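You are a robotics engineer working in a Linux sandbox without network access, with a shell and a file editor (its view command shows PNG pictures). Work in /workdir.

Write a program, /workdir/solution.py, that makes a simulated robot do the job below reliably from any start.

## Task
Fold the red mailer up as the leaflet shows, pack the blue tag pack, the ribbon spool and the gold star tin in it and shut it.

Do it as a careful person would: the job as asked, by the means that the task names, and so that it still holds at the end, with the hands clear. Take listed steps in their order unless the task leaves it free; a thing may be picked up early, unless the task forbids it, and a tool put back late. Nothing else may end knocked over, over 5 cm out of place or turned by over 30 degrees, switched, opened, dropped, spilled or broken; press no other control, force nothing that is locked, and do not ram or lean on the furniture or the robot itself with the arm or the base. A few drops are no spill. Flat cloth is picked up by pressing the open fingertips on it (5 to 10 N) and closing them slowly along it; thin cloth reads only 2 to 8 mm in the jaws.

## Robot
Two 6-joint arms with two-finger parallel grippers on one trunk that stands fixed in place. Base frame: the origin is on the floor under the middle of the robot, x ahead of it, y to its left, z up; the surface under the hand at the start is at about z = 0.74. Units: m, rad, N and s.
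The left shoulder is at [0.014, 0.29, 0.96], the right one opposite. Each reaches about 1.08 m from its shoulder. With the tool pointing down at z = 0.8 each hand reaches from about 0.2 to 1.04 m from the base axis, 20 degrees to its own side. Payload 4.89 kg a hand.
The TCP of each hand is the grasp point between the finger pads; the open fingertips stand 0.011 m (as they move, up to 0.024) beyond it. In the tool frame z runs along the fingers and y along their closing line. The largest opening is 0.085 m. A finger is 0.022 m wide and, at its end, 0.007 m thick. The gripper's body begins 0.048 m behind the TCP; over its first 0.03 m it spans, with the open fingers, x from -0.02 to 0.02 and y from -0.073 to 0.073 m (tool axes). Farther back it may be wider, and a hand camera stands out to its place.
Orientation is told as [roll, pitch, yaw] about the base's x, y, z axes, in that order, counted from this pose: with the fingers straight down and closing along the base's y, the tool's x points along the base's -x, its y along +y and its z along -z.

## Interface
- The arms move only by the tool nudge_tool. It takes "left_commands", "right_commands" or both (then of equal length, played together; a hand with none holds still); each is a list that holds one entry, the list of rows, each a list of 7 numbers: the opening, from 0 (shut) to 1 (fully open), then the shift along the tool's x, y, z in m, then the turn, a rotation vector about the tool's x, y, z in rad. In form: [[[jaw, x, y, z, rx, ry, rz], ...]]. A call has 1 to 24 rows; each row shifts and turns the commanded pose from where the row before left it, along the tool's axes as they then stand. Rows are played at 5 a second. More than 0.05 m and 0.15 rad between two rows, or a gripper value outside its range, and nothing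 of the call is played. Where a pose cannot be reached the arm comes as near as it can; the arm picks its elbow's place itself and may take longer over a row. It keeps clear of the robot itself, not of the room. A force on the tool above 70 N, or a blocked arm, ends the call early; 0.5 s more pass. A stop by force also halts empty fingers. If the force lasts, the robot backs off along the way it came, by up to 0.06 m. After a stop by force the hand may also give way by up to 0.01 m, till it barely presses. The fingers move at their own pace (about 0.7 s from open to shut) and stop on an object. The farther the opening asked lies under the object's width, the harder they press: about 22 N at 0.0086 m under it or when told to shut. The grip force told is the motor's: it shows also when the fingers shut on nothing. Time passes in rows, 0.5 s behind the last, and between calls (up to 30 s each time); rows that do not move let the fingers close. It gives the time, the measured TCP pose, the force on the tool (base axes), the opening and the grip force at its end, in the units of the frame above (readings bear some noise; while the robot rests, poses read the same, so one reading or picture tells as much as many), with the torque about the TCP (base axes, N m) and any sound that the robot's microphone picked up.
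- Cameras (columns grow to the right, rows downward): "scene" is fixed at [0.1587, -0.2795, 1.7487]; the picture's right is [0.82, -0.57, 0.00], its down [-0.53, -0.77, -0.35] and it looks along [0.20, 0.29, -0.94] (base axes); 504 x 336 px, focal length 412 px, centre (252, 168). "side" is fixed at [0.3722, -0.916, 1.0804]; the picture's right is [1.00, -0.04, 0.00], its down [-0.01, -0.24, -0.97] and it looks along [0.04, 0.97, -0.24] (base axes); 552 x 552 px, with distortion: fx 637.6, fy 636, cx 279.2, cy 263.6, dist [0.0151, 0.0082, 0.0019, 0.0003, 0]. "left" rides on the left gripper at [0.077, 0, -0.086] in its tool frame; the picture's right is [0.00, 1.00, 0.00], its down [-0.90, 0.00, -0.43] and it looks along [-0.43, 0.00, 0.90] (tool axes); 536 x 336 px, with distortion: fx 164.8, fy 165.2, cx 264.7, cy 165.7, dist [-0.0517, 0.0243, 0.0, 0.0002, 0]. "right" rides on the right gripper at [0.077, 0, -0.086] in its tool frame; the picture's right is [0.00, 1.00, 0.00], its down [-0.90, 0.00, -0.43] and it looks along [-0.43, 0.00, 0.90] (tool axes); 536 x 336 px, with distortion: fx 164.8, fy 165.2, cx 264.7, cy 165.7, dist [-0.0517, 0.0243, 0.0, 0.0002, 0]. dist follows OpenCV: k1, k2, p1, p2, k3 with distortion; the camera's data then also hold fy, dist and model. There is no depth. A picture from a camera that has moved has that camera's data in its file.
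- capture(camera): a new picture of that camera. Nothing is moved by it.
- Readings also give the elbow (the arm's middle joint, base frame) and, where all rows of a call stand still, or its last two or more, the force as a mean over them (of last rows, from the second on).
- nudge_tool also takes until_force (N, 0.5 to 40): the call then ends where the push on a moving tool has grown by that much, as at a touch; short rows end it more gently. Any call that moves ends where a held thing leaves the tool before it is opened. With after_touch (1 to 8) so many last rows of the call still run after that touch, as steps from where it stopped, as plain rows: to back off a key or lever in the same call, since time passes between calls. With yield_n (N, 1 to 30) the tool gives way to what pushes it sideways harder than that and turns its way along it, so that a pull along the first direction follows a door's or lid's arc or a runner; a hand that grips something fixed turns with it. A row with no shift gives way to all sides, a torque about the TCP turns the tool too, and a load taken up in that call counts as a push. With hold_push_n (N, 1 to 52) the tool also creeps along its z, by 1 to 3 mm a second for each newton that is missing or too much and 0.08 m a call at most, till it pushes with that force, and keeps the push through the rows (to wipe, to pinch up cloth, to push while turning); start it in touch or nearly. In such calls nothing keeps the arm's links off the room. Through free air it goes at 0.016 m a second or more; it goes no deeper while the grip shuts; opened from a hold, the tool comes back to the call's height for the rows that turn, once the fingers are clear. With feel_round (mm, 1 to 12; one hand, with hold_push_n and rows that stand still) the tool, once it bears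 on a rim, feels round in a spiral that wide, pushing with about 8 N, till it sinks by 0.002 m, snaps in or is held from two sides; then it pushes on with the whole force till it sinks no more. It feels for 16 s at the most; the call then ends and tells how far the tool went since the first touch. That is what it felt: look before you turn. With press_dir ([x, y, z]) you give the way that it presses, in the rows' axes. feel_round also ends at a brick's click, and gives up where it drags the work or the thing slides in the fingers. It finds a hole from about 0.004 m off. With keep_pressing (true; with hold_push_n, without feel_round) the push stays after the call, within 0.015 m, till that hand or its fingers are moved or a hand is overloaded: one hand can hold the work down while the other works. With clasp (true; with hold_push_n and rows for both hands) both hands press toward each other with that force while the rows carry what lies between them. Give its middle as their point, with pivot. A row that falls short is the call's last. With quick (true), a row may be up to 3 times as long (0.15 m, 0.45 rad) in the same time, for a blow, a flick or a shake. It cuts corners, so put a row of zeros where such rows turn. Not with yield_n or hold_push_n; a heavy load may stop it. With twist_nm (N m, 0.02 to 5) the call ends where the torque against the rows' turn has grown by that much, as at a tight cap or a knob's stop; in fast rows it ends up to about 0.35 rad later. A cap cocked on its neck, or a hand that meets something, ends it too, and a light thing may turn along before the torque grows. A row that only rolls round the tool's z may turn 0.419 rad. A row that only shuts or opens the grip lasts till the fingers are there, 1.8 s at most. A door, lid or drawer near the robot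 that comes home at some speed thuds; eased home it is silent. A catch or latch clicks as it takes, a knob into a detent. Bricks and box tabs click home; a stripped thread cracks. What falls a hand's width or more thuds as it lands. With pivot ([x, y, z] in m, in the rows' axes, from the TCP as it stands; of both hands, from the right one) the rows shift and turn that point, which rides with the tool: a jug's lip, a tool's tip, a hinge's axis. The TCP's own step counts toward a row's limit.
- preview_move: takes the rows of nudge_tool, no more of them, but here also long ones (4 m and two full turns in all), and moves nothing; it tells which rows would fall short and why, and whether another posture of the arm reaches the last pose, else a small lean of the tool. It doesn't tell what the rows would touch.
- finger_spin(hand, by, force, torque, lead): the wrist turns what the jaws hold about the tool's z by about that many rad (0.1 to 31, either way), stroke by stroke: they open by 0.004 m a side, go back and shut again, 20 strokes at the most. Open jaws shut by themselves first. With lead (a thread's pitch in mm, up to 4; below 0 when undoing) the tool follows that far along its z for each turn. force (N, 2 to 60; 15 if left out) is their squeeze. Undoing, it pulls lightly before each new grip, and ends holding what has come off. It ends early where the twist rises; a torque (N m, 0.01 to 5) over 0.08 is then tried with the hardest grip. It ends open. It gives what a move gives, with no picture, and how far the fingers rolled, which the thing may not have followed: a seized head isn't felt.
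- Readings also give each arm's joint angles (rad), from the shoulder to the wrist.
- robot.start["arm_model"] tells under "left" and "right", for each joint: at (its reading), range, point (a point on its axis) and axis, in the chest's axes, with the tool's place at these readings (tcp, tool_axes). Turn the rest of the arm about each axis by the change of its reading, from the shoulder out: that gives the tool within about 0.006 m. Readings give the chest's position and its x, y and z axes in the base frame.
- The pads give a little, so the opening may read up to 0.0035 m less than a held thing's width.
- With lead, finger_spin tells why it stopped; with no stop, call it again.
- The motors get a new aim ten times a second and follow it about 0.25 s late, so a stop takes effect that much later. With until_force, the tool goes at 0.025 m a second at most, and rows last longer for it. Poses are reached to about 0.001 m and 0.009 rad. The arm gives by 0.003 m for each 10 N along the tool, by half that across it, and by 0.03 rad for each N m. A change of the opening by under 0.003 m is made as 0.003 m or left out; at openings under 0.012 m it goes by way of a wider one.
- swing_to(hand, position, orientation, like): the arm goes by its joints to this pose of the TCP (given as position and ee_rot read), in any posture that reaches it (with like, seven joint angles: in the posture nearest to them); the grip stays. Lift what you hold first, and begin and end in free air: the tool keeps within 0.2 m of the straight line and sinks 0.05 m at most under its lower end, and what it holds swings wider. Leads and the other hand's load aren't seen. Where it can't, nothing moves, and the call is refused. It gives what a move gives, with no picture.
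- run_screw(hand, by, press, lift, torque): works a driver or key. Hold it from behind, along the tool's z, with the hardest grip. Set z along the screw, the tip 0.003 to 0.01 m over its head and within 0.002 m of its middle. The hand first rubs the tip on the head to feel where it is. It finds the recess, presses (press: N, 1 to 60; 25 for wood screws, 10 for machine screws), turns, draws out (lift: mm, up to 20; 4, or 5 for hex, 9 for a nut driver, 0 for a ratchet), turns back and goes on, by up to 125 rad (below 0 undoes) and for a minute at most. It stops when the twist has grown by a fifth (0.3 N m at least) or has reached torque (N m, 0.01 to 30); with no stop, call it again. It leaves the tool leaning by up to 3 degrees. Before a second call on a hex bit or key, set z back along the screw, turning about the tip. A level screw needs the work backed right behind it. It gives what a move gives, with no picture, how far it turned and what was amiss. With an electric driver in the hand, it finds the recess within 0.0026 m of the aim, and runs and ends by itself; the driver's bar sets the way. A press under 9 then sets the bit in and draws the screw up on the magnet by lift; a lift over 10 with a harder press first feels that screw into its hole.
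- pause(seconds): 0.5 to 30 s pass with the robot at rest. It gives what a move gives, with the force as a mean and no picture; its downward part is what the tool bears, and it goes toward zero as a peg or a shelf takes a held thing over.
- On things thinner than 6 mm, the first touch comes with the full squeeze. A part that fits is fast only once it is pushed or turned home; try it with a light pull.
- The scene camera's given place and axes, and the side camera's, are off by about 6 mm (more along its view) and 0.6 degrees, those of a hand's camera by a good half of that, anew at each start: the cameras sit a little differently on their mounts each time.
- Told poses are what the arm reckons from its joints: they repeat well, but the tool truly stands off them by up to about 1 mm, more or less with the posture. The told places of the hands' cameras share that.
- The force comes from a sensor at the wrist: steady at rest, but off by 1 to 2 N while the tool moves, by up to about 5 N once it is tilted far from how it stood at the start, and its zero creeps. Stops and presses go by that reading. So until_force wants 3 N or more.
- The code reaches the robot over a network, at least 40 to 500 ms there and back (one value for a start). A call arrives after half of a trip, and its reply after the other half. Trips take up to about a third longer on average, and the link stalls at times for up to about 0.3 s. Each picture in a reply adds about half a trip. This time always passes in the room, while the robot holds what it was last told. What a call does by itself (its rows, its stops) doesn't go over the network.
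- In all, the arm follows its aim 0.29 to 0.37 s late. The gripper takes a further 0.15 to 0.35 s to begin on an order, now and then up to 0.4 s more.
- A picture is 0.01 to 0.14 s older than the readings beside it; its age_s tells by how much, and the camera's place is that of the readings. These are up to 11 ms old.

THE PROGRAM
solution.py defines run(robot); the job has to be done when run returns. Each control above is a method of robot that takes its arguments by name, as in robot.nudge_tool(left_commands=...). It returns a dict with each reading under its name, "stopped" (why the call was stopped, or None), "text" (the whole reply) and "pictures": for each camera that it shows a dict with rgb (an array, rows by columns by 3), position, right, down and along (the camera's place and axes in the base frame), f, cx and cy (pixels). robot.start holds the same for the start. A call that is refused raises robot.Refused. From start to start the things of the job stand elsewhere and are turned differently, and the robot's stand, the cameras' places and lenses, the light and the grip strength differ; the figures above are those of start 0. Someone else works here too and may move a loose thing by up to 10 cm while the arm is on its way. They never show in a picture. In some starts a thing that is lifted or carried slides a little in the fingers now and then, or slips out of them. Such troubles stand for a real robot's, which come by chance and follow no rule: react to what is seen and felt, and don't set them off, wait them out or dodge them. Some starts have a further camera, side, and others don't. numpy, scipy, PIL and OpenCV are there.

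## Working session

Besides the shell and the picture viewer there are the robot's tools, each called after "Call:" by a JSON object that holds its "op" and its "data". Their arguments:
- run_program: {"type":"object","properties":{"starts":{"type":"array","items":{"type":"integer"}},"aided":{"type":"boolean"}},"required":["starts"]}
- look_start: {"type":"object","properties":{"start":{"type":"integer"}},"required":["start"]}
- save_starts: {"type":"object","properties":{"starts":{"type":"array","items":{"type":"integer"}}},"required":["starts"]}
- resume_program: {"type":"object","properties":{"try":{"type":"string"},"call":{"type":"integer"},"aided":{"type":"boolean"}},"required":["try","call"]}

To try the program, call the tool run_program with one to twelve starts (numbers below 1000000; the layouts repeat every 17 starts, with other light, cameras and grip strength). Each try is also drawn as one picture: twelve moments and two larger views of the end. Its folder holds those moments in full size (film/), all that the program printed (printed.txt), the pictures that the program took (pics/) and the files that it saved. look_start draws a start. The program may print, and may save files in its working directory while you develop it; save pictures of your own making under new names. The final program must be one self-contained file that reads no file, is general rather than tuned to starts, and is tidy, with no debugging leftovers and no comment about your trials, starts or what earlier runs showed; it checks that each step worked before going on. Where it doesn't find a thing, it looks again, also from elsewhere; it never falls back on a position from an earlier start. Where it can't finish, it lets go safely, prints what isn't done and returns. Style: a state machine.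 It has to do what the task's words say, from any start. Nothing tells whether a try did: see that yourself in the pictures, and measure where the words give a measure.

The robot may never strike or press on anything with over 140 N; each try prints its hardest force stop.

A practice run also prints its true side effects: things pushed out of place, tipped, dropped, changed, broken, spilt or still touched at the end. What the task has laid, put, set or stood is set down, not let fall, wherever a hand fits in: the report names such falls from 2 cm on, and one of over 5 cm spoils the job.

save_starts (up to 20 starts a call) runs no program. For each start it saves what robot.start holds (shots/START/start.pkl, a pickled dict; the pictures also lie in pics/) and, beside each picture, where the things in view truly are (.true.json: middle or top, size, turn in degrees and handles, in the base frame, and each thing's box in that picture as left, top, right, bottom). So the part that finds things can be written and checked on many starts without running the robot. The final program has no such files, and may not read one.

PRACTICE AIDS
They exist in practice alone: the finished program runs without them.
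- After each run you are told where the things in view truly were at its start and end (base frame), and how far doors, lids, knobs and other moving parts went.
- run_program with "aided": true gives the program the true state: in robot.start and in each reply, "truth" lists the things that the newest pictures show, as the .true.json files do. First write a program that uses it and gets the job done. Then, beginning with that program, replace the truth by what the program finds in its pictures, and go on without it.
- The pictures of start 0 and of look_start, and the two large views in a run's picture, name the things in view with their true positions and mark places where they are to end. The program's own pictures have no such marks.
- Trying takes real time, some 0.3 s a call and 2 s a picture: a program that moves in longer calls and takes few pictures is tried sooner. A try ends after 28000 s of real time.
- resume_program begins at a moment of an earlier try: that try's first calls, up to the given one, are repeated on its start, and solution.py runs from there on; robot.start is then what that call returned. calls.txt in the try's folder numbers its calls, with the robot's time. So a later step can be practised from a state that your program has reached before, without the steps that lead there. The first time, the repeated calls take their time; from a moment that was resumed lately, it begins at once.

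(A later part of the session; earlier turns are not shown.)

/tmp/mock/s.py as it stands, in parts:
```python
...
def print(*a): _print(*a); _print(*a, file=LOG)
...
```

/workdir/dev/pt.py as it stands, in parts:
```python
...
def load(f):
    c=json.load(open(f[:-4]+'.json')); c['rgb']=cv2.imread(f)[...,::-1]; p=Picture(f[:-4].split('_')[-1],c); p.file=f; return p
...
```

Call:
{"op": "run_program", "data": {"starts": [225,226,227,228,230,231,234,237], "aided": true}}

```text
start 225: the program ran to its end; ended at 706 s after 345 calls; force stops 0; side effects: none; picture: runs/058_start225/film.png
truly, at the start (base frame, m): red mailer middle [0.321, 0.151, 0.741], turned -104.0 degrees; blue tag pack middle [0.463, -0.163, 0.756], turned -75.0 degrees; red mailer inside top [0.325, 0.15, 0.743], turned -104.0 degrees; ribbon spool middle [0.289, -0.21, 0.756], turned -75.0 degrees; gold star tin middle [0.376, -0.187, 0.756], turned -75.0 degrees; mailer leaflet middle [0.833, 0.243, 0.873], turned -79.0 degrees; red mailer left lid wing middle [0.536, 0.209, 0.741], turned to 0.0 degrees (shut 90.0, open 0.0); red mailer tuck flap middle [0.599, 0.08, 0.741], turned to -0.0 degrees (shut 90.0, open 0.0); red mailer lid middle [0.509, 0.103, 0.741], turned to -0.0 degrees (shut 90.0, open 0.0); red mailer left back ear middle [0.444, 0.241, 0.741], turned to 0.0 degrees (shut 90.0, open 0.0); goods board middle [0.376, -0.187, 0.744], turned -75.0 degrees; red mailer back wall middle [0.416, 0.127, 0.741], turned to -0.0 degrees (shut 90.0, open 0.0); red mailer right lid wing middle [0.482, -0.003, 0.741], turned to 0.0 degrees (shut 90.0, open 0.0); red mailer left wall top middle [0.363, 0.316, 0.741], turned to 0.0 degrees (shut 90.0,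 open 0.0); red mailer left inner wall middle [0.373, 0.354, 0.741], turned to 0.0 degrees (shut 90.0, open 0.0); red mailer left outer wall middle [0.353, 0.277, 0.741], turned to 0.0 degrees (shut 90.0, open 0.0)
truly, at the end (base frame, m): red mailer middle [0.551, 0.187, 0.741], turned -91.0 degrees; blue tag pack middle [0.557, 0.23, 0.751], turned 4.0 degrees; red mailer inside top [0.555, 0.187, 0.743], turned -91.0 degrees; ribbon spool middle [0.58, 0.169, 0.751], turned -46.0 degrees; gold star tin middle [0.526, 0.169, 0.751], turned -76.0 degrees; red mailer left wall top middle [0.552, 0.278, 0.814], turned to 92.9 degrees (shut 90.0, open 0.0); red mailer right wall top middle [0.549, 0.097, 0.814], turned to 92.8 degrees (shut 90.0, open 0.0); red mailer left front ear middle [0.518, 0.278, 0.777], turned to 89.5 degrees (shut 90.0, open 0.0); red mailer right front ear middle [0.515, 0.098, 0.777], turned to 89.6 degrees (shut 90.0, open 0.0); red mailer left outer wall middle [0.552, 0.281, 0.778], turned to 89.6 degrees (shut 90.0, open 0.0); red mailer right outer wall middle [0.549, 0.094, 0.778], turned to 89.6 degrees (shut 90.0, open 0.0); red mailer left lid wing middle [0.553, 0.267, 0.785], turned to 95.3 degrees (shut 90.0, open 0.0); red mailer right lid wing middle [0.551, 0.109, 0.785], turned to 97.2 degrees (shut 90.0, open 0.0); red mailer left inner wall middle [0.552, 0.274, 0.778], turned to 86.5 degrees (shut 90.0, open 0.0); red mailer right inner wall middle [0.549, 0.101, 0.778], turned to 86.6 degrees (shut 90.0, open 0.0); red mailer left back ear middle [0.585, 0.277, 0.776], turned to 89.6 degrees (shut 90.0, open 0.0)
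truly, parts that move: red mailer left lid wing turns from 90 (shut) to 0 (open) degrees: 0 at the start, 0 to 163.5 on the way, 95.3 at the end; red mailer tuck flap turns from 90 (shut) to 0 (open) degrees: -0 at the start, -7 to 109.8 on the way, 88.5 at the end; red mailer lid turns from 90 (shut) to 0 (open) degrees: -0 at the start, -3.8 to 91.2 on the way, 91.2 at the end; red mailer left back ear turns from 90 (shut) to 0 (open) degrees: 0 at the start, -75.5 to 152.3 on the way, 89.6 at the end; red mailer back wall turns from 90 (shut) to 0 (open) degrees: -0 at the start, -0 to 161.6 on the way, 91 at the end; red mailer right lid wing turns from 90 (shut) to 0 (open) degrees: 0 at the start, 0 to 167.1 on the way, 97.2 at the end; red mailer left wall top turns from 90 (shut) to 0 (open) degrees: 0 at the start, -4.1 to 94.8 on the way, 92.9 at the end; red mailer left inner wall turns from 90 (shut) to 0 (open) degrees: 0 at the start, 0 to 126.6 on the way, 86.5 at the end
search
survey
raise lid
set wall back wall
raise front
set wall front wall
fold ears right
fold ears left
raise side left
roll side left
raise side right
roll side right
pack blue tag pack
make room
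make room
pack ribbon spool
pack gold star tin
fold wing left
fold wing right
bend flap
shut lid
inspect
The mailer is folded, packed and shut.

start 226: the program ran to its end; ended at 682 s after 343 calls; force stops 0; side effects: none; picture: runs/058_start226/film.png
truly, at the start (base frame, m): red mailer middle [0.429, 0.119, 0.741], turned -87.0 degrees; blue tag pack middle [0.589, -0.278, 0.756], turned -93.0 degrees; red mailer inside top [0.433, 0.119, 0.743], turned -87.0 degrees; ribbon spool middle [0.409, -0.27, 0.756], turned -93.0 degrees; gold star tin middle [0.499, -0.274, 0.756], turned -93.0 degrees; red mailer lid middle [0.623, 0.127, 0.741], turned to -0.0 degrees (shut 90.0, open 0.0); red mailer tuck flap middle [0.716, 0.132, 0.741], turned to -0.0 degrees (shut 90.0, open 0.0); red mailer left lid wing middle [0.618, 0.237, 0.741], turned to 0.0 degrees (shut 90.0, open 0.0); red mailer back wall middle [0.527, 0.123, 0.741], turned to -0.0 degrees (shut 90.0, open 0.0); red mailer right lid wing middle [0.628, 0.018, 0.741], turned to 0.0 degrees (shut 90.0, open 0.0); red mailer left back ear middle [0.52, 0.24, 0.741], turned to 0.0 degrees (shut 90.0, open 0.0); red mailer right back ear middle [0.531, 0.005, 0.741], turned to 0.0 degrees (shut 90.0, open 0.0); goods board middle [0.499, -0.274, 0.744], turned -93.0 degrees; mailer leaflet middle [0.945, 0.052, 0.873], turned -85.0 degrees; red mailer left outer wall middle [0.423, 0.248, 0.741], turned to 0.0 degrees (shut 90.0, open 0.0); red mailer right outer wall middle [0.435, -0.011, 0.741], turned to 0.0 degrees (shut 90.0, open 0.0)
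truly, at the end (base frame, m): red mailer middle [0.619, 0.082, 0.741], turned -89.0 degrees; blue tag pack middle [0.623, 0.125, 0.751], turned -175.0 degrees; red mailer inside top [0.623, 0.082, 0.743], turned -89.0 degrees; ribbon spool middle [0.651, 0.065, 0.751], turned -95.0 degrees; gold star tin middle [0.595, 0.064, 0.751], turned -95.0 degrees; red mailer left wall top middle [0.618, 0.172, 0.814], turned to 92.4 degrees (shut 90.0, open 0.0); red mailer right wall top middle [0.62, -0.008, 0.814], turned to 92.3 degrees (shut 90.0, open 0.0); red mailer right front ear middle [0.586, -0.008, 0.777], turned to 89.6 degrees (shut 90.0, open 0.0); red mailer left front ear middle [0.584, 0.172, 0.777], turned to 89.5 degrees (shut 90.0, open 0.0); red mailer left outer wall middle [0.618, 0.176, 0.778], turned to 89.6 degrees (shut 90.0, open 0.0); red mailer right outer wall middle [0.62, -0.011, 0.778], turned to 89.6 degrees (shut 90.0, open 0.0); red mailer left lid wing middle [0.619, 0.162, 0.785], turned to 94.8 degrees (shut 90.0, open 0.0); red mailer right lid wing middle [0.621, 0.003, 0.785], turned to 95.9 degrees (shut 90.0, open 0.0); red mailer left inner wall middle [0.618, 0.168, 0.778], turned to 87.0 degrees (shut 90.0, open 0.0); red mailer right inner wall middle [0.62, -0.004, 0.778], turned to 87.1 degrees (shut 90.0, open 0.0); red mailer left back ear middle [0.651, 0.173, 0.776], turned to 89.6 degrees (shut 90.0, open 0.0)
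truly, parts that move: red mailer lid turns from 90 (shut) to 0 (open) degrees: -0 at the start, -3.8 to 91.2 on the way, 91.2 at the end; red mailer tuck flap turns from 90 (shut) to 0 (open) degrees: -0 at the start, -7.1 to 114.5 on the way, 88.5 at the end; red mailer left lid wing turns from 90 (shut) to 0 (open) degrees: 0 at the start, 0 to 163.2 on the way, 94.8 at the end; red mailer back wall turns from 90 (shut) to 0 (open) degrees: -0 at the start, -0 to 161.1 on the way, 91 at the end; red mailer right lid wing turns from 90 (shut) to 0 (open) degrees: 0 at the start, 0 to 164.2 on the way, 95.9 at the end; red mailer left back ear turns from 90 (shut) to 0 (open) degrees: 0 at the start, -73.5 to 151.7 on the way, 89.6 at the end; red mailer right back ear turns from 90 (shut) to 0 (open) degrees: 0 at the start, -73.5 to 152.9 on the way, 89.6 at the end; red mailer left outer wall turns from 90 (shut) to 0 (open) degrees: 0 at the start, 0 to 90.4 on the way, 89.6 at the end
search
survey
raise lid
set wall back wall
raise front
set wall front wall
fold ears right
fold ears left
raise side left
roll side left
raise side right
roll side right
pack blue tag pack
make room
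make room
pack ribbon spool
pack gold star tin
fold wing left
fold wing right
bend flap
shut lid
inspect
The mailer is folded, packed and shut.

start 227: the program ran to its end; ended at 653 s after 343 calls; force stops 0; side effects: none; picture: runs/058_start227/film.png
truly, at the start (base frame, m): red mailer middle [0.422, 0.112, 0.741], turned -95.0 degrees; blue tag pack middle [0.45, -0.395, 0.756], turned -161.0 degrees; red mailer inside top [0.426, 0.111, 0.743], turned -95.0 degrees; ribbon spool middle [0.39, -0.225, 0.756], turned -161.0 degrees; gold star tin middle [0.42, -0.31, 0.756], turned -161.0 degrees; red mailer back wall middle [0.519, 0.103, 0.741], turned to -0.0 degrees (shut 90.0, open 0.0); red mailer left back ear middle [0.528, 0.22, 0.741], turned to 0.0 degrees (shut 90.0, open 0.0); red mailer lid middle [0.615, 0.094, 0.741], turned to -0.0 degrees (shut 90.0, open 0.0); red mailer left lid wing middle [0.625, 0.203, 0.741], turned to 0.0 degrees (shut 90.0, open 0.0); red mailer left outer wall middle [0.433, 0.241, 0.741], turned to 0.0 degrees (shut 90.0, open 0.0); red mailer right back ear middle [0.508, -0.014, 0.741], turned to 0.0 degrees (shut 90.0, open 0.0); goods board middle [0.42, -0.31, 0.744], turned -161.0 degrees; red mailer right lid wing middle [0.606, -0.015, 0.741], turned to 0.0 degrees (shut 90.0, open 0.0); red mailer tuck flap middle [0.708, 0.086, 0.741], turned to -0.0 degrees (shut 90.0, open 0.0); red mailer left wall top middle [0.437, 0.281, 0.741], turned to 0.0 degrees (shut 90.0, open 0.0); red mailer left inner wall middle [0.44, 0.32, 0.741], turned to 0.0 degrees (shut 90.0, open 0.0)
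truly, at the end (base frame, m): red mailer middle [0.621, 0.094, 0.741], turned -88.0 degrees; blue tag pack middle [0.624, 0.137, 0.751], turned -175.0 degrees; red mailer inside top [0.625, 0.094, 0.743], turned -88.0 degrees; ribbon spool middle [0.651, 0.078, 0.751], turned -160.0 degrees; gold star tin middle [0.597, 0.075, 0.751], turned -160.0 degrees; red mailer right wall top middle [0.623, 0.004, 0.814], turned to 92.3 degrees (shut 90.0, open 0.0); red mailer left wall top middle [0.618, 0.184, 0.814], turned to 92.9 degrees (shut 90.0, open 0.0); red mailer right front ear middle [0.589, 0.003, 0.777], turned to 89.5 degrees (shut 90.0, open 0.0); red mailer left front ear middle [0.584, 0.183, 0.777], turned to 89.5 degrees (shut 90.0, open 0.0); red mailer right outer wall middle [0.623, 0.0, 0.778], turned to 89.6 degrees (shut 90.0, open 0.0); red mailer left outer wall middle [0.618, 0.187, 0.778], turned to 89.6 degrees (shut 90.0, open 0.0); red mailer right lid wing middle [0.624, 0.016, 0.785], turned to 97.4 degrees (shut 90.0, open 0.0); red mailer left lid wing middle [0.619, 0.173, 0.785], turned to 95.9 degrees (shut 90.0, open 0.0); red mailer right inner wall middle [0.623, 0.008, 0.778], turned to 87.1 degrees (shut 90.0, open 0.0); red mailer left inner wall middle [0.618, 0.18, 0.778], turned to 86.6 degrees (shut 90.0, open 0.0); red mailer right back ear middle [0.656, 0.005, 0.776], turned to 89.6 degrees (shut 90.0, open 0.0)
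truly, parts that move: red mailer back wall turns from 90 (shut) to 0 (open) degrees: -0 at the start, -0 to 161.5 on the way, 91 at the end; red mailer left back ear turns from 90 (shut) to 0 (open) degrees: 0 at the start, -74.9 to 151.4 on the way, 89.6 at the end; red mailer lid turns from 90 (shut) to 0 (open) degrees: -0 at the start, -3.3 to 91.2 on the way, 91.2 at the end; red mailer left lid wing turns from 90 (shut) to 0 (open) degrees: 0 at the start, 0 to 164.1 on the way, 95.9 at the end; red mailer left outer wall turns from 90 (shut) to 0 (open) degrees: 0 at the start, 0 to 90.4 on the way, 89.6 at the end; red mailer right back ear turns from 90 (shut) to 0 (open) degrees: 0 at the start, -74.9 to 154 on the way, 89.6 at the end; red mailer right lid wing turns from 90 (shut) to 0 (open) degrees: 0 at the start, 0 to 168.3 on the way, 97.4 at the end; red mailer tuck flap turns from 90 (shut) to 0 (open) degrees: -0 at the start, -6.2 to 114 on the way, 88.5 at the end
search
survey
raise lid
set wall back wall
raise front
set wall front wall
fold ears right
fold ears left
raise side left
roll side left
raise side right
roll side right
pack blue tag pack
make room
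make room
pack ribbon spool
pack gold star tin
fold wing left
fold wing right
bend flap
shut lid
inspect
The mailer is folded, packed and shut.

start 228: the program ran to its end; ended at 704 s after 360 calls; force stops 0; side effects: tag pack broken; picture: runs/058_start228/film.png
truly, at the start (base frame, m): red mailer middle [0.394, 0.166, 0.741], turned -89.0 degrees; blue tag pack middle [0.52, -0.183, 0.756], turned -85.0 degrees; red mailer inside top [0.398, 0.166, 0.743], turned -89.0 degrees; ribbon spool middle [0.341, -0.2, 0.756], turned -85.0 degrees; gold star tin middle [0.43, -0.191, 0.756], turned -85.0 degrees; red mailer back wall middle [0.493, 0.168, 0.741], turned to -0.0 degrees (shut 90.0, open 0.0); red mailer lid middle [0.589, 0.169, 0.741], turned to -0.0 degrees (shut 90.0, open 0.0); red mailer left back ear middle [0.49, 0.285, 0.741], turned to 0.0 degrees (shut 90.0, open 0.0); red mailer left lid wing middle [0.588, 0.278, 0.741], turned to 0.0 degrees (shut 90.0, open 0.0); goods board middle [0.43, -0.191, 0.744], turned -85.0 degrees; red mailer right back ear middle [0.493, 0.05, 0.741], turned to 0.0 degrees (shut 90.0, open 0.0); red mailer right lid wing middle [0.59, 0.059, 0.741], turned to 0.0 degrees (shut 90.0, open 0.0); red mailer tuck flap middle [0.682, 0.17, 0.741], turned to -0.0 degrees (shut 90.0, open 0.0); red mailer left outer wall middle [0.393, 0.296, 0.741], turned to 0.0 degrees (shut 90.0, open 0.0); red mailer left wall top middle [0.392, 0.336, 0.741], turned to 0.0 degrees (shut 90.0, open 0.0); red mailer right outer wall middle [0.396, 0.036, 0.741], turned to 0.0 degrees (shut 90.0, open 0.0)
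truly, at the end (base frame, m): red mailer middle [0.607, 0.173, 0.741], turned -89.0 degrees; blue tag pack middle [0.61, 0.216, 0.751], turned 5.0 degrees; red mailer inside top [0.611, 0.173, 0.743], turned -89.0 degrees; ribbon spool middle [0.636, 0.154, 0.751], turned -85.0 degrees; gold star tin middle [0.582, 0.153, 0.751], turned -84.0 degrees; red mailer right wall top middle [0.608, 0.083, 0.814], turned to 93.3 degrees (shut 90.0, open 0.0); red mailer left wall top middle [0.606, 0.263, 0.814], turned to 92.9 degrees (shut 90.0, open 0.0); red mailer right front ear middle [0.573, 0.083, 0.777], turned to 89.6 degrees (shut 90.0, open 0.0); red mailer left front ear middle [0.571, 0.263, 0.777], turned to 89.6 degrees (shut 90.0, open 0.0); red mailer right outer wall middle [0.608, 0.08, 0.778], turned to 89.6 degrees (shut 90.0, open 0.0); red mailer left outer wall middle [0.606, 0.267, 0.778], turned to 89.6 degrees (shut 90.0, open 0.0); red mailer right lid wing middle [0.609, 0.094, 0.785], turned to 96.5 degrees (shut 90.0, open 0.0); red mailer left lid wing middle [0.607, 0.252, 0.785], turned to 96.0 degrees (shut 90.0, open 0.0); red mailer right inner wall middle [0.608, 0.087, 0.778], turned to 86.1 degrees (shut 90.0, open 0.0); red mailer left inner wall middle [0.606, 0.259, 0.778], turned to 86.5 degrees (shut 90.0, open 0.0); red mailer right back ear middle [0.641, 0.083, 0.776], turned to 89.6 degrees (shut 90.0, open 0.0)
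truly, parts that move: red mailer back wall turns from 90 (shut) to 0 (open) degrees: -0 at the start, -0 to 161.3 on the way, 91 at the end; red mailer lid turns from 90 (shut) to 0 (open) degrees: -0 at the start, -3.8 to 91.2 on the way, 91.2 at the end; red mailer left back ear turns from 90 (shut) to 0 (open) degrees: 0 at the start, -74.4 to 152.3 on the way, 89.6 at the end; red mailer left lid wing turns from 90 (shut) to 0 (open) degrees: 0 at the start, 0 to 164.8 on the way, 96 at the end; red mailer right back ear turns from 90 (shut) to 0 (open) degrees: 0 at the start, -74.4 to 151.8 on the way, 89.6 at the end; red mailer right lid wing turns from 90 (shut) to 0 (open) degrees: 0 at the start, 0 to 164.3 on the way, 96.5 at the end; red mailer tuck flap turns from 90 (shut) to 0 (open) degrees: -0 at the start, -7.1 to 108.7 on the way, 88.5 at the end; red mailer left outer wall turns from 90 (shut) to 0 (open) degrees: 0 at the start, 0 to 90.4 on the way, 89.6 at the end
search
survey
raise lid
set wall back wall
raise front
set wall front wall
fold ears right
fold ears left
raise side left
roll side left
raise side right
roll side right
pack blue tag pack
  setback: the blue tag pack is not in the hand
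pack blue tag pack
make room
make room
pack ribbon spool
pack gold star tin
fold wing left
fold wing right
bend flap
shut lid
inspect
The mailer is folded, packed and shut.

start 230: the program ran to its end; ended at 703 s after 341 calls; force stops 0; side effects: none; picture: runs/058_start230/film.png
truly, at the start (base frame, m): red mailer middle [0.441, 0.099, 0.741], turned -81.0 degrees; blue tag pack middle [0.577, -0.21, 0.756], turned -80.0 degrees; red mailer inside top [0.445, 0.1, 0.743], turned -81.0 degrees; ribbon spool middle [0.399, -0.24, 0.756], turned -80.0 degrees; gold star tin middle [0.488, -0.225, 0.756], turned -80.0 degrees; goods board middle [0.488, -0.225, 0.744], turned -80.0 degrees; red mailer back wall middle [0.538, 0.115, 0.741], turned to -0.0 degrees (shut 90.0, open 0.0); red mailer left back ear middle [0.518, 0.231, 0.741], turned to 0.0 degrees (shut 90.0, open 0.0); red mailer lid middle [0.633, 0.131, 0.741], turned to -0.0 degrees (shut 90.0, open 0.0); red mailer left lid wing middle [0.616, 0.239, 0.741], turned to 0.0 degrees (shut 90.0, open 0.0); red mailer left outer wall middle [0.42, 0.227, 0.741], turned to 0.0 degrees (shut 90.0, open 0.0); red mailer right back ear middle [0.556, -0.001, 0.741], turned to 0.0 degrees (shut 90.0, open 0.0); red mailer left wall top middle [0.414, 0.267, 0.741], turned to 0.0 degrees (shut 90.0, open 0.0); red mailer right lid wing middle [0.651, 0.023, 0.741], turned to 0.0 degrees (shut 90.0, open 0.0); red mailer tuck flap middle [0.725, 0.146, 0.741], turned to -0.0 degrees (shut 90.0, open 0.0); red mailer left inner wall middle [0.407, 0.305, 0.741], turned to 0.0 degrees (shut 90.0, open 0.0)
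truly, at the end (base frame, m): red mailer middle [0.621, 0.145, 0.741], turned -99.0 degrees; blue tag pack middle [0.633, 0.187, 0.751], turned -4.0 degrees; red mailer inside top [0.625, 0.145, 0.743], turned -99.0 degrees; ribbon spool middle [0.648, 0.123, 0.751], turned -80.0 degrees; gold star tin middle [0.594, 0.132, 0.751], turned -80.0 degrees; red mailer left wall top middle [0.635, 0.234, 0.814], turned to 92.9 degrees (shut 90.0, open 0.0); red mailer right wall top middle [0.607, 0.056, 0.814], turned to 92.4 degrees (shut 90.0, open 0.0); red mailer left front ear middle [0.601, 0.24, 0.777], turned to 89.5 degrees (shut 90.0, open 0.0); red mailer right front ear middle [0.573, 0.062, 0.777], turned to 89.6 degrees (shut 90.0, open 0.0); red mailer left outer wall middle [0.636, 0.238, 0.778], turned to 89.6 degrees (shut 90.0, open 0.0); red mailer right outer wall middle [0.607, 0.053, 0.778], turned to 89.6 degrees (shut 90.0, open 0.0); red mailer left lid wing middle [0.635, 0.224, 0.785], turned to 95.4 degrees (shut 90.0, open 0.0); red mailer right lid wing middle [0.61, 0.068, 0.785], turned to 97.8 degrees (shut 90.0, open 0.0); red mailer left inner wall middle [0.634, 0.231, 0.778], turned to 86.5 degrees (shut 90.0, open 0.0); red mailer right inner wall middle [0.608, 0.06, 0.778], turned to 87.1 degrees (shut 90.0, open 0.0); red mailer left back ear middle [0.668, 0.229, 0.776], turned to 89.6 degrees (shut 90.0, open 0.0)
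truly, parts that move: red mailer back wall turns from 90 (shut) to 0 (open) degrees: -0 at the start, -0 to 161.4 on the way, 91 at the end; red mailer left back ear turns from 90 (shut) to 0 (open) degrees: 0 at the start, -74.5 to 149.9 on the way, 89.6 at the end; red mailer lid turns from 90 (shut) to 0 (open) degrees: -0 at the start, -3.2 to 91.2 on the way, 91.2 at the end; red mailer left lid wing turns from 90 (shut) to 0 (open) degrees: 0 at the start, 0 to 163.6 on the way, 95.4 at the end; red mailer left outer wall turns from 90 (shut) to 0 (open) degrees: 0 at the start, 0 to 90.4 on the way, 89.6 at the end; red mailer right back ear turns from 90 (shut) to 0 (open) degrees: 0 at the start, -74.5 to 151.5 on the way, 89.6 at the end; red mailer left wall top turns from 90 (shut) to 0 (open) degrees: 0 at the start, -4 to 94.8 on the way, 92.9 at the end; red mailer right lid wing turns from 90 (shut) to 0 (open) degrees: 0 at the start, 0 to 167.6 on the way, 97.8 at the end
search
survey
raise lid
set wall back wall
raise front
set wall front wall
fold ears right
fold ears left
raise side left
roll side left
raise side right
roll side right
pack blue tag pack
make room
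make room
pack ribbon spool
pack gold star tin
fold wing left
fold wing right
bend flap
shut lid
inspect
The mailer is folded, packed and shut.

start 231: the program ran to its end; ended at 652 s after 370 calls; force stops 0; side effects: none; picture: runs/058_start231/film.png
truly, at the start (base frame, m): red mailer middle [0.367, 0.063, 0.741], turned -120.0 degrees; blue tag pack middle [0.516, -0.263, 0.756], turned -76.0 degrees; red mailer inside top [0.371, 0.061, 0.743], turned -120.0 degrees; ribbon spool middle [0.341, -0.306, 0.756], turned -76.0 degrees; gold star tin middle [0.429, -0.285, 0.756], turned -76.0 degrees; red mailer left lid wing middle [0.59, 0.062, 0.741], turned to 0.0 degrees (shut 90.0, open 0.0); red mailer left back ear middle [0.509, 0.118, 0.741], turned to 0.0 degrees (shut 90.0, open 0.0); red mailer lid middle [0.536, -0.033, 0.741], turned to -0.0 degrees (shut 90.0, open 0.0); red mailer tuck flap middle [0.617, -0.079, 0.741], turned to -0.0 degrees (shut 90.0, open 0.0); red mailer back wall middle [0.452, 0.015, 0.741], turned to -0.0 degrees (shut 90.0, open 0.0); mailer leaflet middle [0.88, -0.006, 0.873], turned -89.0 degrees; red mailer left outer wall middle [0.431, 0.176, 0.741], turned to 0.0 degrees (shut 90.0, open 0.0); red mailer left wall top middle [0.451, 0.211, 0.741], turned to 0.0 degrees (shut 90.0, open 0.0); red mailer left inner wall middle [0.47, 0.245, 0.741], turned to 0.0 degrees (shut 90.0, open 0.0); red mailer right lid wing middle [0.482, -0.128, 0.741], turned to 0.0 degrees (shut 90.0, open 0.0); red mailer right back ear middle [0.393, -0.087, 0.741], turned to 0.0 degrees (shut 90.0, open 0.0)
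truly, at the end (base frame, m): red mailer middle [0.6, 0.094, 0.741], turned -90.0 degrees; blue tag pack middle [0.603, 0.135, 0.751], turned 2.0 degrees; red mailer inside top [0.604, 0.094, 0.743], turned -90.0 degrees; ribbon spool middle [0.629, 0.076, 0.751], turned -24.0 degrees; gold star tin middle [0.575, 0.076, 0.751], turned -78.0 degrees; red mailer right wall top middle [0.6, 0.004, 0.814], turned to 92.6 degrees (shut 90.0, open 0.0); red mailer left wall top middle [0.599, 0.184, 0.814], turned to 93.1 degrees (shut 90.0, open 0.0); red mailer right front ear middle [0.566, 0.003, 0.777], turned to 89.6 degrees (shut 90.0, open 0.0); red mailer left front ear middle [0.565, 0.184, 0.777], turned to 89.6 degrees (shut 90.0, open 0.0); red mailer right outer wall middle [0.6, 0.0, 0.778], turned to 89.6 degrees (shut 90.0, open 0.0); red mailer left outer wall middle [0.599, 0.187, 0.778], turned to 89.6 degrees (shut 90.0, open 0.0); red mailer right lid wing middle [0.602, 0.015, 0.785], turned to 97.2 degrees (shut 90.0, open 0.0); red mailer left lid wing middle [0.6, 0.174, 0.785], turned to 94.3 degrees (shut 90.0, open 0.0); red mailer right inner wall middle [0.6, 0.007, 0.778], turned to 86.8 degrees (shut 90.0, open 0.0); red mailer left inner wall middle [0.599, 0.18, 0.778], turned to 86.4 degrees (shut 90.0, open 0.0); red mailer right back ear middle [0.634, 0.004, 0.776], turned to 89.6 degrees (shut 90.0, open 0.0)
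truly, parts that move: red mailer left lid wing turns from 90 (shut) to 0 (open) degrees: 0 at the start, 0 to 162.8 on the way, 94.3 at the end; red mailer left back ear turns from 90 (shut) to 0 (open) degrees: 0 at the start, -75.8 to 151.3 on the way, 89.6 at the end; red mailer lid turns from 90 (shut) to 0 (open) degrees: -0 at the start, -3.7 to 91.2 on the way, 91.2 at the end; red mailer tuck flap turns from 90 (shut) to 0 (open) degrees: -0 at the start, -6.4 to 108.7 on the way, 88.5 at the end; red mailer back wall turns from 90 (shut) to 0 (open) degrees: -0 at the start, -0 to 161.8 on the way, 91 at the end; red mailer left outer wall turns from 90 (shut) to 0 (open) degrees: 0 at the start, 0 to 90.4 on the way, 89.6 at the end; red mailer left wall top turns from 90 (shut) to 0 (open) degrees: 0 at the start, -3.9 to 94.5 on the way, 93.1 at the end; red mailer left inner wall turns from 90 (shut) to 0 (open) degrees: 0 at the start, 0 to 126.6 on the way, 86.4 at the end
search
survey
raise lid
set wall back wall
raise front
set wall front wall
fold ears right
fold ears left
raise side left
roll side left
raise side right
roll side right
pack blue tag pack
make room
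make room
pack ribbon spool
  setback: stopped in row 6 (right hand): the held thing left the tool; the commanded pose is now the measured one
pack ribbon spool
pack gold star tin
fold wing left
fold wing right
bend flap
shut lid
inspect
The mailer is folded, packed and shut.

start 234: the program ran to its end; ended at 703 s after 366 calls; force stops 0; side effects: none; picture: runs/058_start234/film.png
truly, at the start (base frame, m): red mailer middle [0.453, 0.184, 0.741], turned -89.0 degrees; blue tag pack middle [0.457, -0.286, 0.756], turned 179.0 degrees; red mailer inside top [0.457, 0.184, 0.743], turned -89.0 degrees; ribbon spool middle [0.458, -0.106, 0.757], turned 179.0 degrees; gold star tin middle [0.458, -0.196, 0.756], turned 179.0 degrees; red mailer left lid wing middle [0.646, 0.296, 0.741], turned to 0.0 degrees (shut 90.0, open 0.0); red mailer tuck flap middle [0.74, 0.187, 0.741], turned to 0.0 degrees (shut 90.0, open 0.0); red mailer lid middle [0.647, 0.186, 0.741], turned to 0.0 degrees (shut 90.0, open 0.0); red mailer left back ear middle [0.548, 0.303, 0.741], turned to 0.0 degrees (shut 90.0, open 0.0); mailer leaflet middle [0.962, 0.247, 0.873], turned -95.0 degrees; red mailer back wall middle [0.551, 0.185, 0.741], turned to -0.0 degrees (shut 90.0, open 0.0); goods board middle [0.458, -0.196, 0.744], turned 179.0 degrees; red mailer right lid wing middle [0.649, 0.077, 0.741], turned to 0.0 degrees (shut 90.0, open 0.0); red mailer left outer wall middle [0.451, 0.314, 0.741], turned to 0.0 degrees (shut 90.0, open 0.0); red mailer left wall top middle [0.451, 0.354, 0.741], turned to 0.0 degrees (shut 90.0, open 0.0); red mailer left inner wall middle [0.451, 0.393, 0.741], turned to 0.0 degrees (shut 90.0, open 0.0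)
truly, at the end (base frame, m): red mailer middle [0.652, 0.233, 0.741], turned -109.0 degrees; blue tag pack middle [0.671, 0.27, 0.751], turned 164.0 degrees; red mailer inside top [0.656, 0.232, 0.743], turned -109.0 degrees; ribbon spool middle [0.672, 0.205, 0.751], turned 178.0 degrees; gold star tin middle [0.62, 0.224, 0.751], turned 176.0 degrees; red mailer left wall top middle [0.681, 0.318, 0.814], turned to 92.8 degrees (shut 90.0, open 0.0); red mailer right wall top middle [0.623, 0.148, 0.814], turned to 92.4 degrees (shut 90.0, open 0.0); red mailer left front ear middle [0.649, 0.329, 0.777], turned to 89.6 degrees (shut 90.0, open 0.0); red mailer right front ear middle [0.59, 0.159, 0.777], turned to 89.5 degrees (shut 90.0, open 0.0); red mailer left outer wall middle [0.682, 0.321, 0.778], turned to 89.6 degrees (shut 90.0, open 0.0); red mailer left lid wing middle [0.679, 0.308, 0.785], turned to 94.4 degrees (shut 90.0, open 0.0); red mailer right outer wall middle [0.621, 0.145, 0.778], turned to 89.6 degrees (shut 90.0, open 0.0); red mailer right lid wing middle [0.627, 0.158, 0.785], turned to 95.5 degrees (shut 90.0, open 0.0); red mailer left inner wall middle [0.68, 0.315, 0.778], turned to 86.6 degrees (shut 90.0, open 0.0); red mailer right inner wall middle [0.624, 0.151, 0.778], turned to 87.0 degrees (shut 90.0, open 0.0); red mailer left back ear middle [0.713, 0.307, 0.776], turned to 89.6 degrees (shut 90.0, open 0.0)
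truly, parts that move: red mailer left lid wing turns from 90 (shut) to 0 (open) degrees: 0 at the start, 0 to 162.8 on the way, 94.4 at the end; red mailer tuck flap turns from 90 (shut) to 0 (open) degrees: 0 at the start, -7 to 107.4 on the way, 88.5 at the end; red mailer lid turns from 90 (shut) to 0 (open) degrees: 0 at the start, -3.5 to 91.2 on the way, 91.2 at the end; red mailer left back ear turns from 90 (shut) to 0 (open) degrees: 0 at the start, -75 to 152.2 on the way, 89.6 at the end; red mailer back wall turns from 90 (shut) to 0 (open) degrees: -0 at the start, -0 to 161.5 on the way, 91 at the end; red mailer right lid wing turns from 90 (shut) to 0 (open) degrees: 0 at the start, 0 to 162.1 on the way, 95.5 at the end; red mailer left outer wall turns from 90 (shut) to 0 (open) degrees: 0 at the start, 0 to 90.3 on the way, 89.6 at the end; red mailer left wall top turns from 90 (shut) to 0 (open) degrees: 0 at the start, -3.9 to 94.5 on the way, 92.8 at the end
search
survey
raise lid
set wall back wall
raise front
set wall front wall
fold ears right
fold ears left
raise side left
roll side left
raise side right
roll side right
pack blue tag pack
  setback: a finger came down on something by the blue tag pack; spread it away
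pack blue tag pack
make room
make room
pack ribbon spool
pack gold star tin
fold wing left
fold wing right
bend flap
shut lid
inspect
The mailer is folded, packed and shut.

start 237: the program ran to its end; ended at 720 s after 402 calls; force stops 0; side effects: none; picture: runs/058_start237/film.png
truly, at the start (base frame, m): red mailer middle [0.699, 0.136, 0.741], turned -129.0 degrees; blue tag pack middle [0.542, -0.188, 0.756], turned -148.0 degrees; red mailer inside top [0.702, 0.134, 0.743], turned -129.0 degrees; ribbon spool middle [0.446, -0.036, 0.756], turned -148.0 degrees; gold star tin middle [0.494, -0.112, 0.756], turned -148.0 degrees; red mailer front wall middle [0.623, 0.198, 0.741], turned to 0.0 degrees (shut 90.0, open 0.0); red mailer right front ear middle [0.55, 0.106, 0.741], turned to -0.0 degrees (shut 90.0, open 0.0); red mailer left front ear middle [0.698, 0.288, 0.741], turned to -0.0 degrees (shut 90.0, open 0.0); red mailer right outer wall middle [0.617, 0.035, 0.741], turned to 0.0 degrees (shut 90.0, open 0.0); red mailer right wall top middle [0.592, 0.004, 0.741], turned to 0.0 degrees (shut 90.0, open 0.0); red mailer left outer wall middle [0.781, 0.237, 0.741], turned to 0.0 degrees (shut 90.0, open 0.0); red mailer right inner wall middle [0.567, -0.026, 0.741], turned to 0.0 degrees (shut 90.0, open 0.0); red mailer back wall middle [0.775, 0.074, 0.741], turned to -0.0 degrees (shut 90.0, open 0.0); red mailer left wall top middle [0.806, 0.268, 0.741], turned to 0.0 degrees (shut 90.0, open 0.0); red mailer right back ear middle [0.7, -0.016, 0.741], turned to 0.0 degrees (shut 90.0, open 0.0); goods board middle [0.494, -0.112, 0.744], turned -148.0 degrees
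truly, at the end (base frame, m): red mailer middle [0.703, 0.084, 0.741], turned -75.0 degrees; blue tag pack middle [0.696, 0.127, 0.751], turned 20.0 degrees; red mailer inside top [0.707, 0.085, 0.743], turned -75.0 degrees; ribbon spool middle [0.735, 0.074, 0.751], turned -149.0 degrees; gold star tin middle [0.684, 0.061, 0.751], turned -149.0 degrees; red mailer left wall top middle [0.68, 0.172, 0.814], turned to 92.3 degrees (shut 90.0, open 0.0); red mailer right wall top middle [0.726, -0.003, 0.814], turned to 92.9 degrees (shut 90.0, open 0.0); red mailer left front ear middle [0.647, 0.163, 0.777], turned to 89.5 degrees (shut 90.0, open 0.0); red mailer right front ear middle [0.693, -0.011, 0.777], turned to 89.6 degrees (shut 90.0, open 0.0); red mailer left outer wall middle [0.679, 0.175, 0.778], turned to 89.6 degrees (shut 90.0, open 0.0); red mailer left lid wing middle [0.684, 0.161, 0.785], turned to 95.9 degrees (shut 90.0, open 0.0); red mailer right outer wall middle [0.727, -0.006, 0.778], turned to 89.6 degrees (shut 90.0, open 0.0); red mailer right lid wing middle [0.724, 0.009, 0.785], turned to 97.8 degrees (shut 90.0, open 0.0); red mailer left inner wall middle [0.681, 0.168, 0.778], turned to 87.1 degrees (shut 90.0, open 0.0); red mailer right inner wall middle [0.725, 0.001, 0.778], turned to 86.6 degrees (shut 90.0, open 0.0); red mailer left back ear middle [0.712, 0.18, 0.776], turned to 89.6 degrees (shut 90.0, open 0.0)
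truly, parts that move: red mailer front wall turns from 90 (shut) to 0 (open) degrees: 0 at the start, 0 to 160.2 on the way, 89.3 at the end; red mailer right front ear turns from 90 (shut) to 0 (open) degrees: -0 at the start, -69.7 to 154.6 on the way, 89.6 at the end; red mailer left front ear turns from 90 (shut) to 0 (open) degrees: -0 at the start, -69.7 to 154 on the way, 89.5 at the end; red mailer right outer wall turns from 90 (shut) to 0 (open) degrees: 0 at the start, 0 to 90.4 on the way, 89.6 at the end; red mailer right wall top turns from 90 (shut) to 0 (open) degrees: 0 at the start, -3.8 to 94.8 on the way, 92.9 at the end; red mailer left outer wall turns from 90 (shut) to 0 (open) degrees: 0 at the start, -1 to 90.4 on the way, 89.6 at the end; red mailer right inner wall turns from 90 (shut) to 0 (open) degrees: 0 at the start, 0 to 128.7 on the way, 86.6 at the end; red mailer back wall turns from 90 (shut) to 0 (open) degrees: -0 at the start, -0 to 161.1 on the way, 91 at the end
search
survey
raise lid
  setback: the edge slipped off the finger
raise lid
set wall back wall
slide
slide
raise front
set wall front wall
fold ears right
fold ears left
raise side left
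roll side left
raise side right
roll side right
pack blue tag pack
make room
make room
pack ribbon spool
pack gold star tin
fold wing left
fold wing right
bend flap
shut lid
inspect
The mailer is folded, packed and shut.
```

```bash
cd /workdir; awk '/=== \(.pack., .blue/,/=== \(.make_room/' runs/058_start228/log.txt | cut -c1-220 | head -50; python3 - <<'E'
import pickle,glob
fs=sorted(glob.glob('/workdir/runs/058_start228/truth_*.pkl'),key=lambda f:int(f.split('_')[-1][:-4]))
last=None
for f in fs:
    t=pickle.load(open(f,'rb'))[1].get('blue tag pack')
    s=str({k:v for k,v in t.items() if k not in('box','name')}) if t else None
    if s!=last and int(f.split('_')[-1][:-4])<250: print(f.split('_')[-1],s[:300] if s else s)
    last=s
E
```

```text
=== ('pack', 'blue tag pack') after call 197
#198 unpin:868 t418 l(-46.3,-10.1,24.8) >> F=89
#199 park:849 t422 l(-169.4,-50.4,200.7) 
   saw x=611(-0.4) y=174(-0.4) yaw=-89(-0.4) B=90(+0.6) tk=17(+0.3) F=88(-1.1) agree 0.94
#203 preview every row is in reach
#204 look_for:1372 t425 r(349.2,-96.8,199.1) w85.2 
   fit blue err [-1.4  0.6  0. ] 0.5
#207 preview every row is in reach
#208 approach:1385 t432 r(355.5,-95.9,72.1) w85.2 
   find blue score 0.40 err [-1. 11.] ['right']
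   fit blue err [0.4 0.5 0. ] 0.0
#210 pick:1461 t433 r(354.8,-94.2,32.2) w58.4 
#211 pick:1462 t436 r(354.9,-94.0,9.2) w58.4 TOUCH 
   fit blue err [0.4 0.5 0.1] 0.0
#212 pick:1468 t437 r(354.8,-94.1,12.3) w58.4 
#213 pick:1469 t441 r(355.2,-93.9,12.9) w40.0 !heard: crack 
  setback: the blue tag pack is not in the hand
#214 withdraw:988 t442 r(355.0,-94.3,12.4) w56.0 
#215 withdraw:991 t444 r(351.1,-94.4,67.5) w56.0 
#216 park:849 t448 r(171.2,-50.7,200.2) 
pack blue tag pack
=== ('pack', 'blue tag pack') after call 216
   saw x=611(-0.2) y=173(-0.5) yaw=-89(-0.4) B=90(+0.6) tk=17(+0.2) F=88(-1.1) agree 0.94
#220 find_packed:1335 t451 r(0.0,-20.3,134.8) w85.2 
   find blue score 0.19 err [163. 484.] ['right']
   fit blue err [178.3 472.   -5. ] 13.0
#222 preview every row is in reach
#223 look_for:1372 t454 r(360.0,-95.3,198.0) w85.2 
   fit blue err [-1.9  0.1  0. ] 0.5
#226 preview every row is in reach
#227 approach:1385 t461 r(355.1,-96.3,71.6) w85.2 
   find blue score 0.36 err [ 1. 10.] ['right']
   fit blue err [2.9 0.8 0. ] -0.5
#229 pick:1461 t463 r(354.5,-92.1,32.4) w58.4 
#230 pick:1462 t465 r(354.5,-91.0,9.3) w58.4 TOUCH 
   fit blue err [2.9 0.8 0.3] -0.5
#231 pick:1468 t466 r(354.2,-92.7,12.3) w58.4 
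#232 pick:1469 t469 r(354.7,-92.6,12.5) w40.4 
#233 pick:1472 t471 r(356.0,-91.9,104.5) w40.4 >> pack(356,-92,108)
#234 set_down:1492 t476 r(-16.5,-5.7,109.2) w40.4 >> pack(-16,-6,112)
#235 set_down:1494 t477 r(-15.7,1.9,29.7) w40.4 >> pack(-15,2,33)
#236 set_down:1496 t479 r(-16.1,3.9,7.8) w40.4 TOUCH >> pack(-15,4,11)
#237 set_down:1499 t481 r(-16.2,3.8,7.5) w51.2 
#238 set_down:1501 t483 r(-15.8,-4.2,106.7) w51.2 
#239 find_packed:1335 t485 r(-0.4,-19.8,136.0) w85.2 
   find blue score 0.48 err [ 1. -1.] ['right']
   fit blue err [-1.1  0.2  0. ] -0.5
make room
=== ('make_room',) after call 240
2.pkl {'centre': [0.52, -0.183, 0.756], 'size': [0.075, 0.045, 0.016], 'yaw': -85.0, 'tilt': 0, 'foot_top_z': [0.748, 0.764]}
240.pkl {'centre': [0.615, 0.189, 0.751], 'size': [0.075, 0.045, 0.016], 'yaw': 1.0, 'tilt': 0, 'foot_top_z': [0.743, 0.759]}
248.pkl {'centre': [0.614, 0.218, 0.751], 'size': [0.075, 0.045, 0.016], 'yaw': 2.0, 'tilt': 0, 'foot_top_z': [0.743, 0.759]}
```

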